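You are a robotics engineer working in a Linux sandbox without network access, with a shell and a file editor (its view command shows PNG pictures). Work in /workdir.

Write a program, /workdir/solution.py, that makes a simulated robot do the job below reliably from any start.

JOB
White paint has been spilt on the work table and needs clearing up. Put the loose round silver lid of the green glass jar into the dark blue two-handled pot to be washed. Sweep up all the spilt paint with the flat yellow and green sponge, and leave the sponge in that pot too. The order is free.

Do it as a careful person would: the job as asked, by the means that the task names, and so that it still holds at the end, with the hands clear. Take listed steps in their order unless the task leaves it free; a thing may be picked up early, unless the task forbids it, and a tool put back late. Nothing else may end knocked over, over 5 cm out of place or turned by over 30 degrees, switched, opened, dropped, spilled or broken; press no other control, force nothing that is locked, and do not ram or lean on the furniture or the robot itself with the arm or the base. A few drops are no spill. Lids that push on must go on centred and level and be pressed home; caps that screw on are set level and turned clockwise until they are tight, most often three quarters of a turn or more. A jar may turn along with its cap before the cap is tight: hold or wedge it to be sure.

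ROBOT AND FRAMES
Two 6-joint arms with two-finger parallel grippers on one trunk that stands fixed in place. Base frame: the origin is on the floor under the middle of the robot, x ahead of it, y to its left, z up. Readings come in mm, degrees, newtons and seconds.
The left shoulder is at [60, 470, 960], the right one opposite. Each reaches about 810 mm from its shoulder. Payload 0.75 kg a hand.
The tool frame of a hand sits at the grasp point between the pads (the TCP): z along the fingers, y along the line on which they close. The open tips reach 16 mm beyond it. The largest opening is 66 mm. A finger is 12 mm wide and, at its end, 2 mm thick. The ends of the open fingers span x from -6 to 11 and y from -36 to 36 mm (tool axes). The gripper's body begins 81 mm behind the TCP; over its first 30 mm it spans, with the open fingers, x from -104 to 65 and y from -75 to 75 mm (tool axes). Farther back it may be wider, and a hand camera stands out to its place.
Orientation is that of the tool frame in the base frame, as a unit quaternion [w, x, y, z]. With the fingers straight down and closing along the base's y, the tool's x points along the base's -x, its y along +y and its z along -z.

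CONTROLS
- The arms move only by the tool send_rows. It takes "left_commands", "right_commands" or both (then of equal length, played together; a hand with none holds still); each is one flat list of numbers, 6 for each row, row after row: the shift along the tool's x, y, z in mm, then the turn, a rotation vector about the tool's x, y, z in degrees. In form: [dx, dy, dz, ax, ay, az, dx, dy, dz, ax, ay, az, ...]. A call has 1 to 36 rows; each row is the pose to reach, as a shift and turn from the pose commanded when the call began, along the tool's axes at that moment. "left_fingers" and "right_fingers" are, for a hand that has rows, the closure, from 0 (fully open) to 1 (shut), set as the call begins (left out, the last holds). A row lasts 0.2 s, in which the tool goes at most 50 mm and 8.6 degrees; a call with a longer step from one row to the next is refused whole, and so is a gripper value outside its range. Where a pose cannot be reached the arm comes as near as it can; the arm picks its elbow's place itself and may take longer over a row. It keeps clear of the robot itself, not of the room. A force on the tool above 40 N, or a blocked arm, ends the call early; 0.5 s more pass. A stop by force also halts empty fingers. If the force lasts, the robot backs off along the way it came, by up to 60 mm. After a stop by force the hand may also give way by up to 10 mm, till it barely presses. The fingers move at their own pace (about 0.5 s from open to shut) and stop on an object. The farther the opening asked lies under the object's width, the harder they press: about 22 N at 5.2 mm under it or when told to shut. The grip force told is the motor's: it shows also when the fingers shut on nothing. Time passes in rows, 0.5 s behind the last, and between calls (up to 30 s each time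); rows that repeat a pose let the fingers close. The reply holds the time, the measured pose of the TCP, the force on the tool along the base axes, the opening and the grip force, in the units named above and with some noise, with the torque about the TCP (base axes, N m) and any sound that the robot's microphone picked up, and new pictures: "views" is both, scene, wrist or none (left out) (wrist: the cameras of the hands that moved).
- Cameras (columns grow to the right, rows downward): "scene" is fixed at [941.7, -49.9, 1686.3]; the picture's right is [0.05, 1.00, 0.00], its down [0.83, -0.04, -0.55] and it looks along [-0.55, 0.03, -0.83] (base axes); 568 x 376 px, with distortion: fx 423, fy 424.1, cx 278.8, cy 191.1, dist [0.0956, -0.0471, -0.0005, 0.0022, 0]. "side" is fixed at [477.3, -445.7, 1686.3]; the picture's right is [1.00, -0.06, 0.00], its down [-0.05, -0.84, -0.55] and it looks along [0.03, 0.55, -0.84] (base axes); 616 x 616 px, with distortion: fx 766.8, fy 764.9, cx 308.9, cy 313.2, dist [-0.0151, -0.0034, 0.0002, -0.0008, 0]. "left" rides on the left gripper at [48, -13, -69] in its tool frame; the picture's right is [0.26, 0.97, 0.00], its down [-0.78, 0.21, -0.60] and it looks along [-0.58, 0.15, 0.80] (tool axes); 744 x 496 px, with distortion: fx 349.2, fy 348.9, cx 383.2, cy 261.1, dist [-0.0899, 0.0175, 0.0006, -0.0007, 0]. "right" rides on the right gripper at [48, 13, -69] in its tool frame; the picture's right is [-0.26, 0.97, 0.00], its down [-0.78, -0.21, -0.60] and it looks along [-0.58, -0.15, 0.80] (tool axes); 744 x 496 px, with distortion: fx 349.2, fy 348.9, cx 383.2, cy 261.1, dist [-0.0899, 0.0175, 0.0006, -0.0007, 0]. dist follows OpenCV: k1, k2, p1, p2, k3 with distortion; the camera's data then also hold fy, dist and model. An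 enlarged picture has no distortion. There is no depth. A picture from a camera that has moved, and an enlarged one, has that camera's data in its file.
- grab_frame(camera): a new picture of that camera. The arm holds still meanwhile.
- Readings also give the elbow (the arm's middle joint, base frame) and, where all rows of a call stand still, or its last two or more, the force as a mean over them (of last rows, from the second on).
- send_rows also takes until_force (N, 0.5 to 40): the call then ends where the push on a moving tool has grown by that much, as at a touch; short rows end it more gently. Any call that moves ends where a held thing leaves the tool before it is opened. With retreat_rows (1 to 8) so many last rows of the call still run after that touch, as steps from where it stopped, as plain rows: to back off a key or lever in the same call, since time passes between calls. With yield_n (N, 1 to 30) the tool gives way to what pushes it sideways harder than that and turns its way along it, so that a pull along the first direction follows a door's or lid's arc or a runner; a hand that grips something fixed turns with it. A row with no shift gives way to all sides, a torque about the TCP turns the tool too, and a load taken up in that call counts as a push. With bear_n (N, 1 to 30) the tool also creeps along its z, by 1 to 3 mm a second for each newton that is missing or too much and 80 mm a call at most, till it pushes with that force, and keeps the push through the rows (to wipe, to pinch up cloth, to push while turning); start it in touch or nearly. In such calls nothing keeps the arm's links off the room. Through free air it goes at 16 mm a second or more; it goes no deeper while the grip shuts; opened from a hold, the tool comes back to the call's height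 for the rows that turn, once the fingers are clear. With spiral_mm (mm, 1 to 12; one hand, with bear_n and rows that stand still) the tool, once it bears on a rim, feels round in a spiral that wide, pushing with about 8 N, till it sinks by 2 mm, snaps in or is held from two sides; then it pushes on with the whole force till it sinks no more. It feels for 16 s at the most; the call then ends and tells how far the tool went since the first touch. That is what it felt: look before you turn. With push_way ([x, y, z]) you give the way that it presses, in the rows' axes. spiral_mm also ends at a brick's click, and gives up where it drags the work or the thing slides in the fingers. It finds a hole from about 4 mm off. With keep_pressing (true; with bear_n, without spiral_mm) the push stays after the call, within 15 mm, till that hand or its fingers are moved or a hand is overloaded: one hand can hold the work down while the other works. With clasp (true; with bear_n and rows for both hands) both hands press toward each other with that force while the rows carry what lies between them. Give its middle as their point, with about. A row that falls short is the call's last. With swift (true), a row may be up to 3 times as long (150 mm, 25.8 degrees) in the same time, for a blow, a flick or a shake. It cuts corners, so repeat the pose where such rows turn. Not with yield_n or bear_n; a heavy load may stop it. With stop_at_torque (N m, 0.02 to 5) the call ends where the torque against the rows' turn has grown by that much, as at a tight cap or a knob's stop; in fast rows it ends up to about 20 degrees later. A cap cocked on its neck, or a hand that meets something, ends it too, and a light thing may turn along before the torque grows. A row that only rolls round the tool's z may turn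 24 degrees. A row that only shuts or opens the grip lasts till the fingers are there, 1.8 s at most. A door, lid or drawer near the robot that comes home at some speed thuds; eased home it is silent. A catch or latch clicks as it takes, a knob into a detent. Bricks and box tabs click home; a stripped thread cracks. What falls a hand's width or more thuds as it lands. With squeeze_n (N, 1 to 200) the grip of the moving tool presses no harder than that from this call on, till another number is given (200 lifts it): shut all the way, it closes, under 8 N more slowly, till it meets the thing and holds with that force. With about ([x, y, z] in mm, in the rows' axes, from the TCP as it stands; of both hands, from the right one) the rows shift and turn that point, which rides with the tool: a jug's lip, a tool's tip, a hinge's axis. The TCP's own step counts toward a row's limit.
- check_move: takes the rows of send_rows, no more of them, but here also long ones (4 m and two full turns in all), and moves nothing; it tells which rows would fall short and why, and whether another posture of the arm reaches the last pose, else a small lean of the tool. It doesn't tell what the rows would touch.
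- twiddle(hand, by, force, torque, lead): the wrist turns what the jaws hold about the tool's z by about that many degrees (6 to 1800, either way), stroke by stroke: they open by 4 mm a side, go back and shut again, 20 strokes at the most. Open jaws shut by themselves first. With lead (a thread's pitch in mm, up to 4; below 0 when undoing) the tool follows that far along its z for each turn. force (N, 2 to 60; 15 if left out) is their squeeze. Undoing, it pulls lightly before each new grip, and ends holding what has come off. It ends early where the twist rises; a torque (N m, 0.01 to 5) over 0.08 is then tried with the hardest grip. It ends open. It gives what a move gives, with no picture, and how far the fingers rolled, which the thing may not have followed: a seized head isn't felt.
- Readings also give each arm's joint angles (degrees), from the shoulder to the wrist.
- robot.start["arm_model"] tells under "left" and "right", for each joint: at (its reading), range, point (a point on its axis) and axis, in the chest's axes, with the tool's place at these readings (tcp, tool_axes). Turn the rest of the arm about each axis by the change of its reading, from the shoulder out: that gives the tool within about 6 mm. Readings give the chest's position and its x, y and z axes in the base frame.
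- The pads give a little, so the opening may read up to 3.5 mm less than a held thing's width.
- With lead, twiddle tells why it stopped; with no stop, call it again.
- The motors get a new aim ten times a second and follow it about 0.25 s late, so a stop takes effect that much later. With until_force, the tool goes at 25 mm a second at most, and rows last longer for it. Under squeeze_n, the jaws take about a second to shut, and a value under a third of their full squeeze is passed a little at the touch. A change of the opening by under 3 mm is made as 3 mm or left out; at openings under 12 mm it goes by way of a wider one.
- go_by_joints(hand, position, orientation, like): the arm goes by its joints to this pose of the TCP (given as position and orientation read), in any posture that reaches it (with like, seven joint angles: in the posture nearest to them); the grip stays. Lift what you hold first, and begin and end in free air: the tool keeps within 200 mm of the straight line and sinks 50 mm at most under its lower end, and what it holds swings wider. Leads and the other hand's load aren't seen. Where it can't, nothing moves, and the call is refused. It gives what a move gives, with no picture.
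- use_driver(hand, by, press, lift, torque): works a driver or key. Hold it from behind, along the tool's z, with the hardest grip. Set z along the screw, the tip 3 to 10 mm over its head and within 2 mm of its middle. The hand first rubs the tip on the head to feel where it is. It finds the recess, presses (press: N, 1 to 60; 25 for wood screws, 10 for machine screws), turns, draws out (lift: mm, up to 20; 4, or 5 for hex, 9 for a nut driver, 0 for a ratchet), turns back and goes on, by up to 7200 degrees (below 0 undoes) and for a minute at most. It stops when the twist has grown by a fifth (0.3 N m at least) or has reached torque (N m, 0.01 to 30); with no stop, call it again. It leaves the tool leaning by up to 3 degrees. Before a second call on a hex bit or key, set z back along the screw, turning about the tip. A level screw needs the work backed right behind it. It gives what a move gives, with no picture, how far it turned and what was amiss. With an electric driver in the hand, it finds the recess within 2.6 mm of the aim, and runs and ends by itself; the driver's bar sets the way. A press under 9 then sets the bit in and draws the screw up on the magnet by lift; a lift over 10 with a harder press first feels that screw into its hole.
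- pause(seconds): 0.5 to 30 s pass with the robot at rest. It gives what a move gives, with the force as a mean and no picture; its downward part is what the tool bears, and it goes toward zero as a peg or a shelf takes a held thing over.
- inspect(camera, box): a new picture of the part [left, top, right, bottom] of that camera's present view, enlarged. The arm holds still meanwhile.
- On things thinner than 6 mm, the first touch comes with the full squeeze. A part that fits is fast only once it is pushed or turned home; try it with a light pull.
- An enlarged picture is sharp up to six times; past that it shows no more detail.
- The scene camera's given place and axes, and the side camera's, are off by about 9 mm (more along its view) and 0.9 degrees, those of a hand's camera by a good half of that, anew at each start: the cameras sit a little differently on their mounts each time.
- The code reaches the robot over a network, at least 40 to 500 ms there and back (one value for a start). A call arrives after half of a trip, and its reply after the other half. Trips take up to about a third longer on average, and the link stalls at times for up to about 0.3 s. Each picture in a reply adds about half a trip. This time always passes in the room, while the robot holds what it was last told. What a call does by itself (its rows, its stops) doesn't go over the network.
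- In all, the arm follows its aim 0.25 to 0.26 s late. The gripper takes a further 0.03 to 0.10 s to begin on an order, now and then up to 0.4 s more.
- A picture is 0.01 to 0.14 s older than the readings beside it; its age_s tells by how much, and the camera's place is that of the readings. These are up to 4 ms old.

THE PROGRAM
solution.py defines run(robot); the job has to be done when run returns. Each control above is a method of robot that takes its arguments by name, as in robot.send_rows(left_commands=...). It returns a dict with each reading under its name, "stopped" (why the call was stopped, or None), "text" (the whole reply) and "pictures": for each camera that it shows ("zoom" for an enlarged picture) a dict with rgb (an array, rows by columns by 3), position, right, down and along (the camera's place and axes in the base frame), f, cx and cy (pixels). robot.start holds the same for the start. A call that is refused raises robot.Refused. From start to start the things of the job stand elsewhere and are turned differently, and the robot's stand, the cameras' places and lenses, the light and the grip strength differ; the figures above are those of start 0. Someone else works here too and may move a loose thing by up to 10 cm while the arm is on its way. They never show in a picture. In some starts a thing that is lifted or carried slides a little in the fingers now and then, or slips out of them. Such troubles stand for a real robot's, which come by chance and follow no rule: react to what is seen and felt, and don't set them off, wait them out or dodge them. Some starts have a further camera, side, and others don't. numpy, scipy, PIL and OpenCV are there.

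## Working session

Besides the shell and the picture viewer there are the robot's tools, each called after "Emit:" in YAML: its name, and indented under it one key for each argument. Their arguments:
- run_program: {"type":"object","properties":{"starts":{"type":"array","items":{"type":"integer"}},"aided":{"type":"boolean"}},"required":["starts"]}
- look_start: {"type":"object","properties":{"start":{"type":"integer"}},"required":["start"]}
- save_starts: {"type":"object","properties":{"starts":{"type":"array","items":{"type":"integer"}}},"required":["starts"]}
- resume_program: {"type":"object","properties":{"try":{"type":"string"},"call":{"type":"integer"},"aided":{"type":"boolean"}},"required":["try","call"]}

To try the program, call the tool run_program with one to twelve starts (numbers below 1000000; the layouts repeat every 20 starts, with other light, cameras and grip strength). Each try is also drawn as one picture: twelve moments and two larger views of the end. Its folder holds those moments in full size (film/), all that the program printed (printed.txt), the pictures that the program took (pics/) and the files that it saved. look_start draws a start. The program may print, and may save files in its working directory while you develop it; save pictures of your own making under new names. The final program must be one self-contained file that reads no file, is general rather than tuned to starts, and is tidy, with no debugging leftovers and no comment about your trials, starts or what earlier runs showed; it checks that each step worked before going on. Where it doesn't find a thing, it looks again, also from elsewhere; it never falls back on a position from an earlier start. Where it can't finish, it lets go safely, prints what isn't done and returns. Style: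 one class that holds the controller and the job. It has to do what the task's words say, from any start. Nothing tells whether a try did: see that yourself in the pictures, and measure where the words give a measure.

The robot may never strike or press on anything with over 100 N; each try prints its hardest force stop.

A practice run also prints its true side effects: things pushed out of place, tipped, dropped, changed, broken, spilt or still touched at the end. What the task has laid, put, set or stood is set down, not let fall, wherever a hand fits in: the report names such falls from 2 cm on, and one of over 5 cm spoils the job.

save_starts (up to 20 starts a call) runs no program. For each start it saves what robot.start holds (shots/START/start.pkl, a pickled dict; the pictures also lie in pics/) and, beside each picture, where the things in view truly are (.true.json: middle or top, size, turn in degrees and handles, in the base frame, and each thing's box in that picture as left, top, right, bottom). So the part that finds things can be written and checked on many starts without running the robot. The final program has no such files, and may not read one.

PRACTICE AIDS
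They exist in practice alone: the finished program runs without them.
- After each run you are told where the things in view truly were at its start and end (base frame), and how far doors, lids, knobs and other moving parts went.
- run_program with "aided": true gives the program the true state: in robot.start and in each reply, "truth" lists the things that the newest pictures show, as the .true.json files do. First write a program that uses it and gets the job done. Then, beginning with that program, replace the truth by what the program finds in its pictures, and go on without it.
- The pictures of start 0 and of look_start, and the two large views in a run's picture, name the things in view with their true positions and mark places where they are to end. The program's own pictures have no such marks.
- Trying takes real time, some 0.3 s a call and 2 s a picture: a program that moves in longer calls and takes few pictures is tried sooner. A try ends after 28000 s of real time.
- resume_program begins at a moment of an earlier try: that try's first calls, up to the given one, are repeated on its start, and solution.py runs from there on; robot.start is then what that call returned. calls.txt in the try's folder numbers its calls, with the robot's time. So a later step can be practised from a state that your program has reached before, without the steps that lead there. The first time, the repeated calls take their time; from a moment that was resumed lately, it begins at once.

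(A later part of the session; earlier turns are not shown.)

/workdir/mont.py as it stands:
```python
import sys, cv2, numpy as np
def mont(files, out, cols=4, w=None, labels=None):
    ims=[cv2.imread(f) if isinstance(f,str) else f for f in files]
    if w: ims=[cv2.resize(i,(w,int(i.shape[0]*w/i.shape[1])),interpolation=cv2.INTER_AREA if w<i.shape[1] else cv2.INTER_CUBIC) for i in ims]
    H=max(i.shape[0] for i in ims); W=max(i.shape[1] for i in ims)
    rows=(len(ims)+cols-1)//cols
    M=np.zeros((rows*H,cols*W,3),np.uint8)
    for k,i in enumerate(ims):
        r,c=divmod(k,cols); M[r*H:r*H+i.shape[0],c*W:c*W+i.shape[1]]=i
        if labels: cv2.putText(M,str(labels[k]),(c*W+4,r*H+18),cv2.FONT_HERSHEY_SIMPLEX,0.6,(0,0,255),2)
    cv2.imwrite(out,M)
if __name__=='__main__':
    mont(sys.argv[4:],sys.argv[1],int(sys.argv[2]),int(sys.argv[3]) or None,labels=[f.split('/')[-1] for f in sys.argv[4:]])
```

View /workdir/view/ends.png

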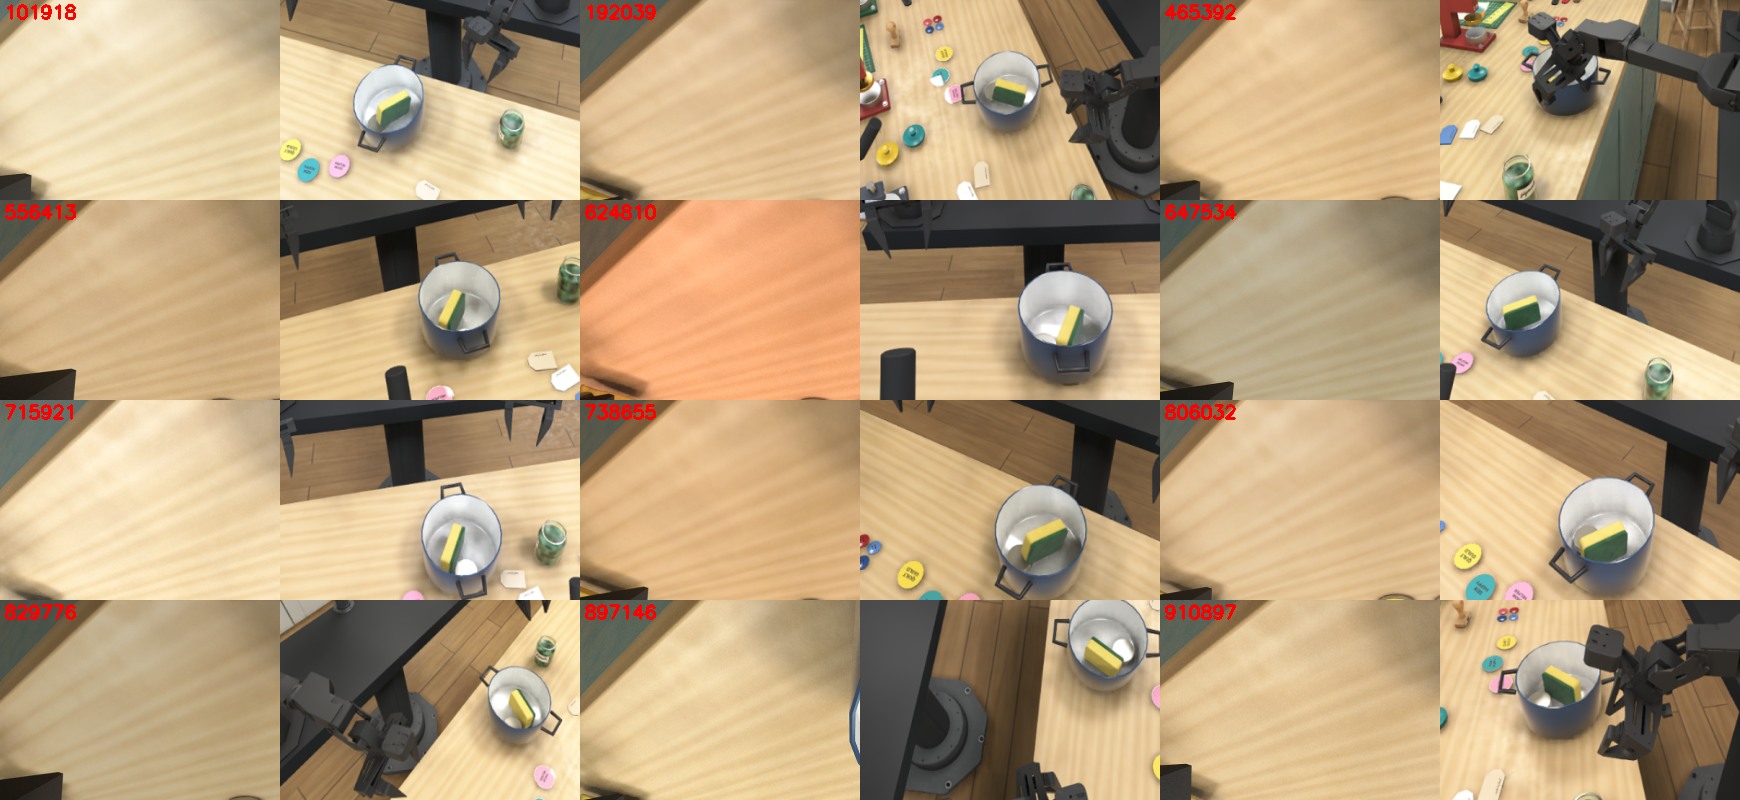

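View /workdir/view/a.png

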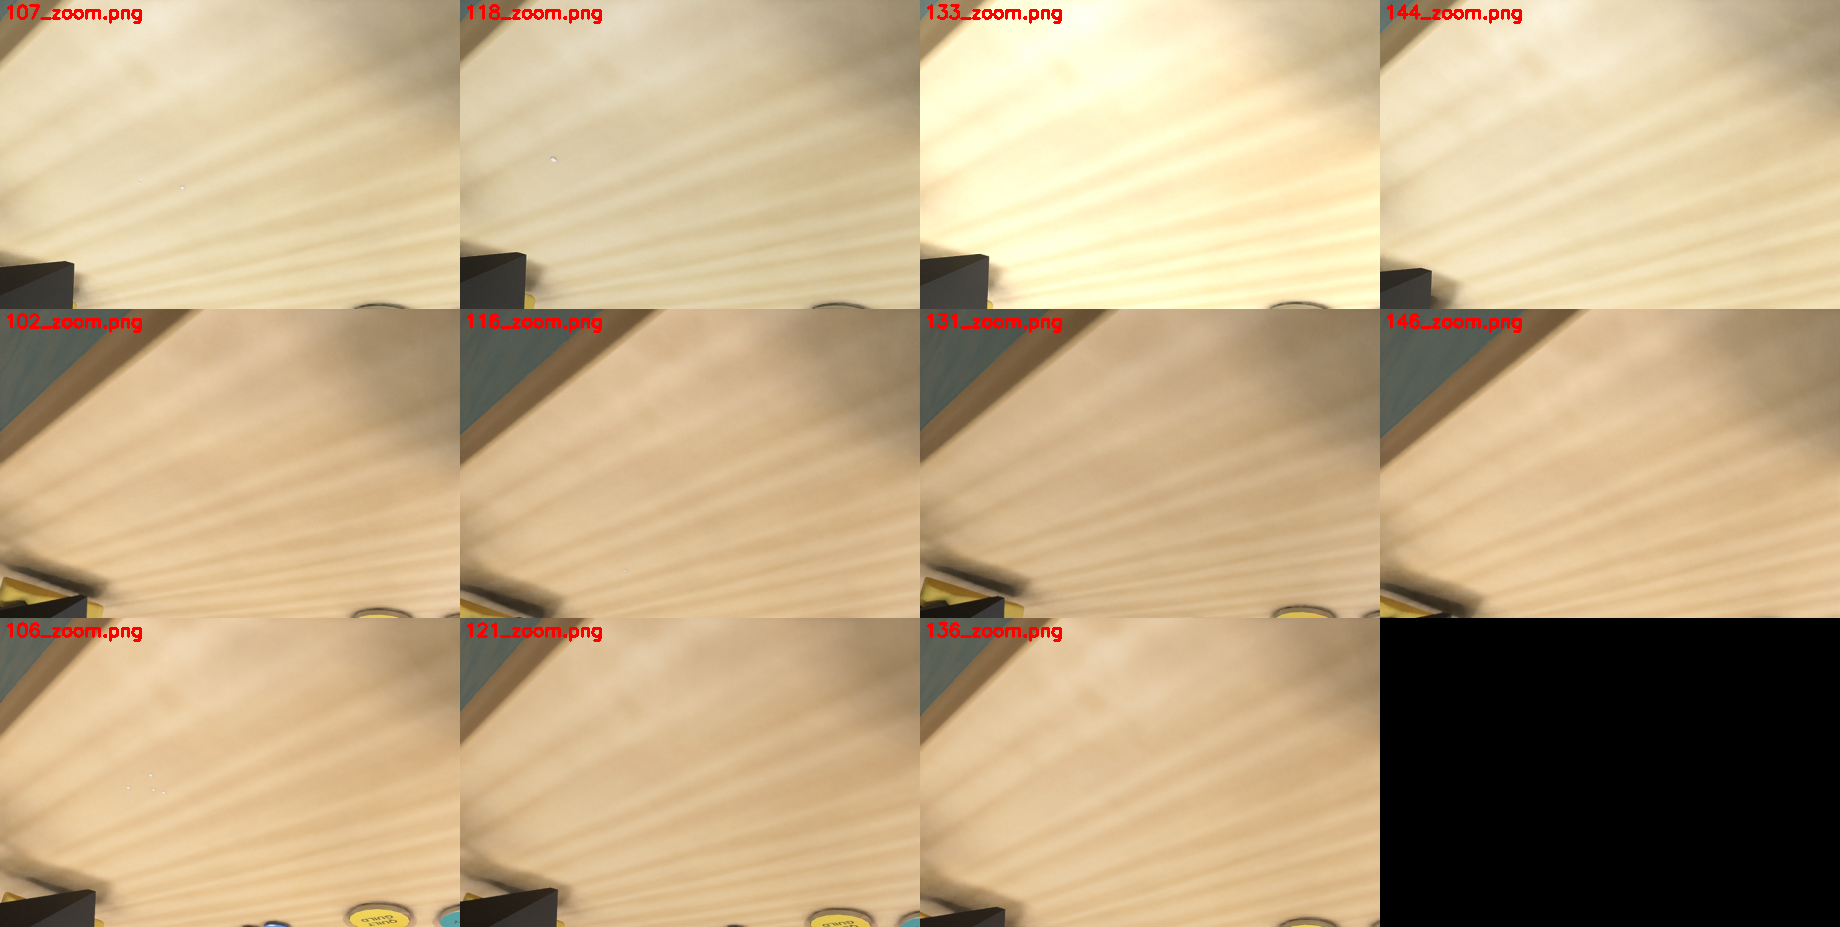

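```bash
cd /workdir && ls runs/043_start192039/film; f=($(ls runs/043_start192039/film/*)); g=($(ls runs/043_start556413/film/*)); python3 mont.py view/a.png 2 800 ${f[0]} ${f[11]} ${g[0]} ${g[11]}; cmp solution.py runs/043_start192039/solution.py && echo same
```

```text
00_0s.png
01_13s.png
02_40s.png
03_61s.png
04_90s.png
05_113s.png
06_146s.png
07_187s.png
08_242s.png
09_290s.png
10_372s.png
11_427s.png
same
```

View /workdir/view/a.png

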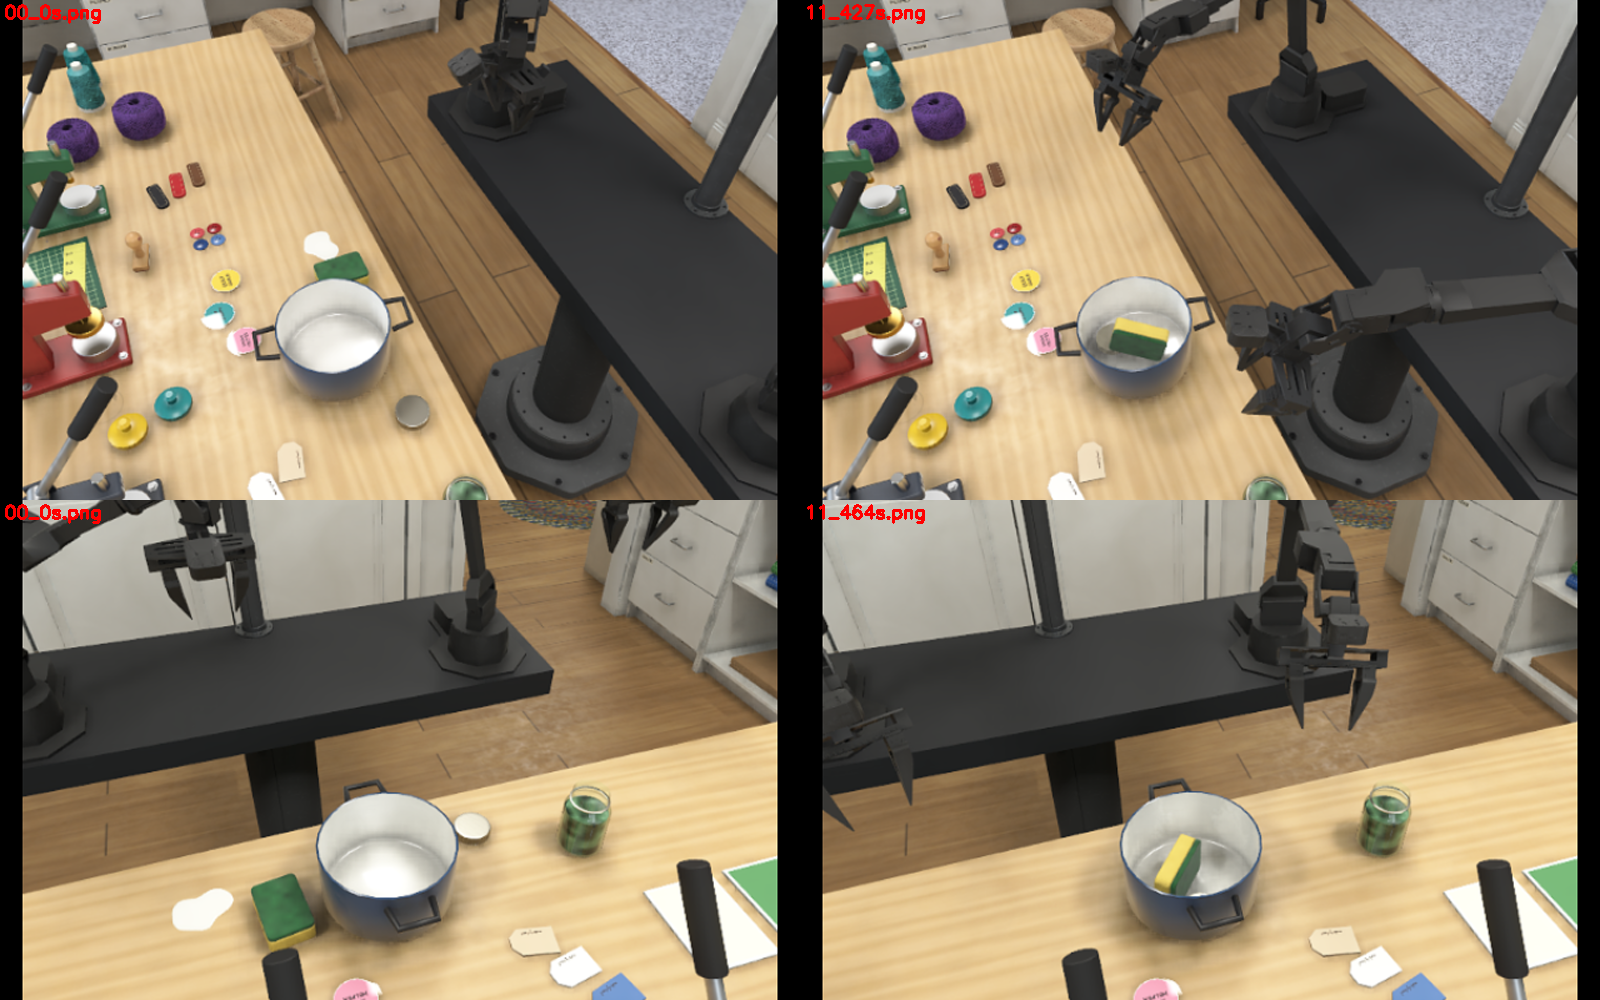

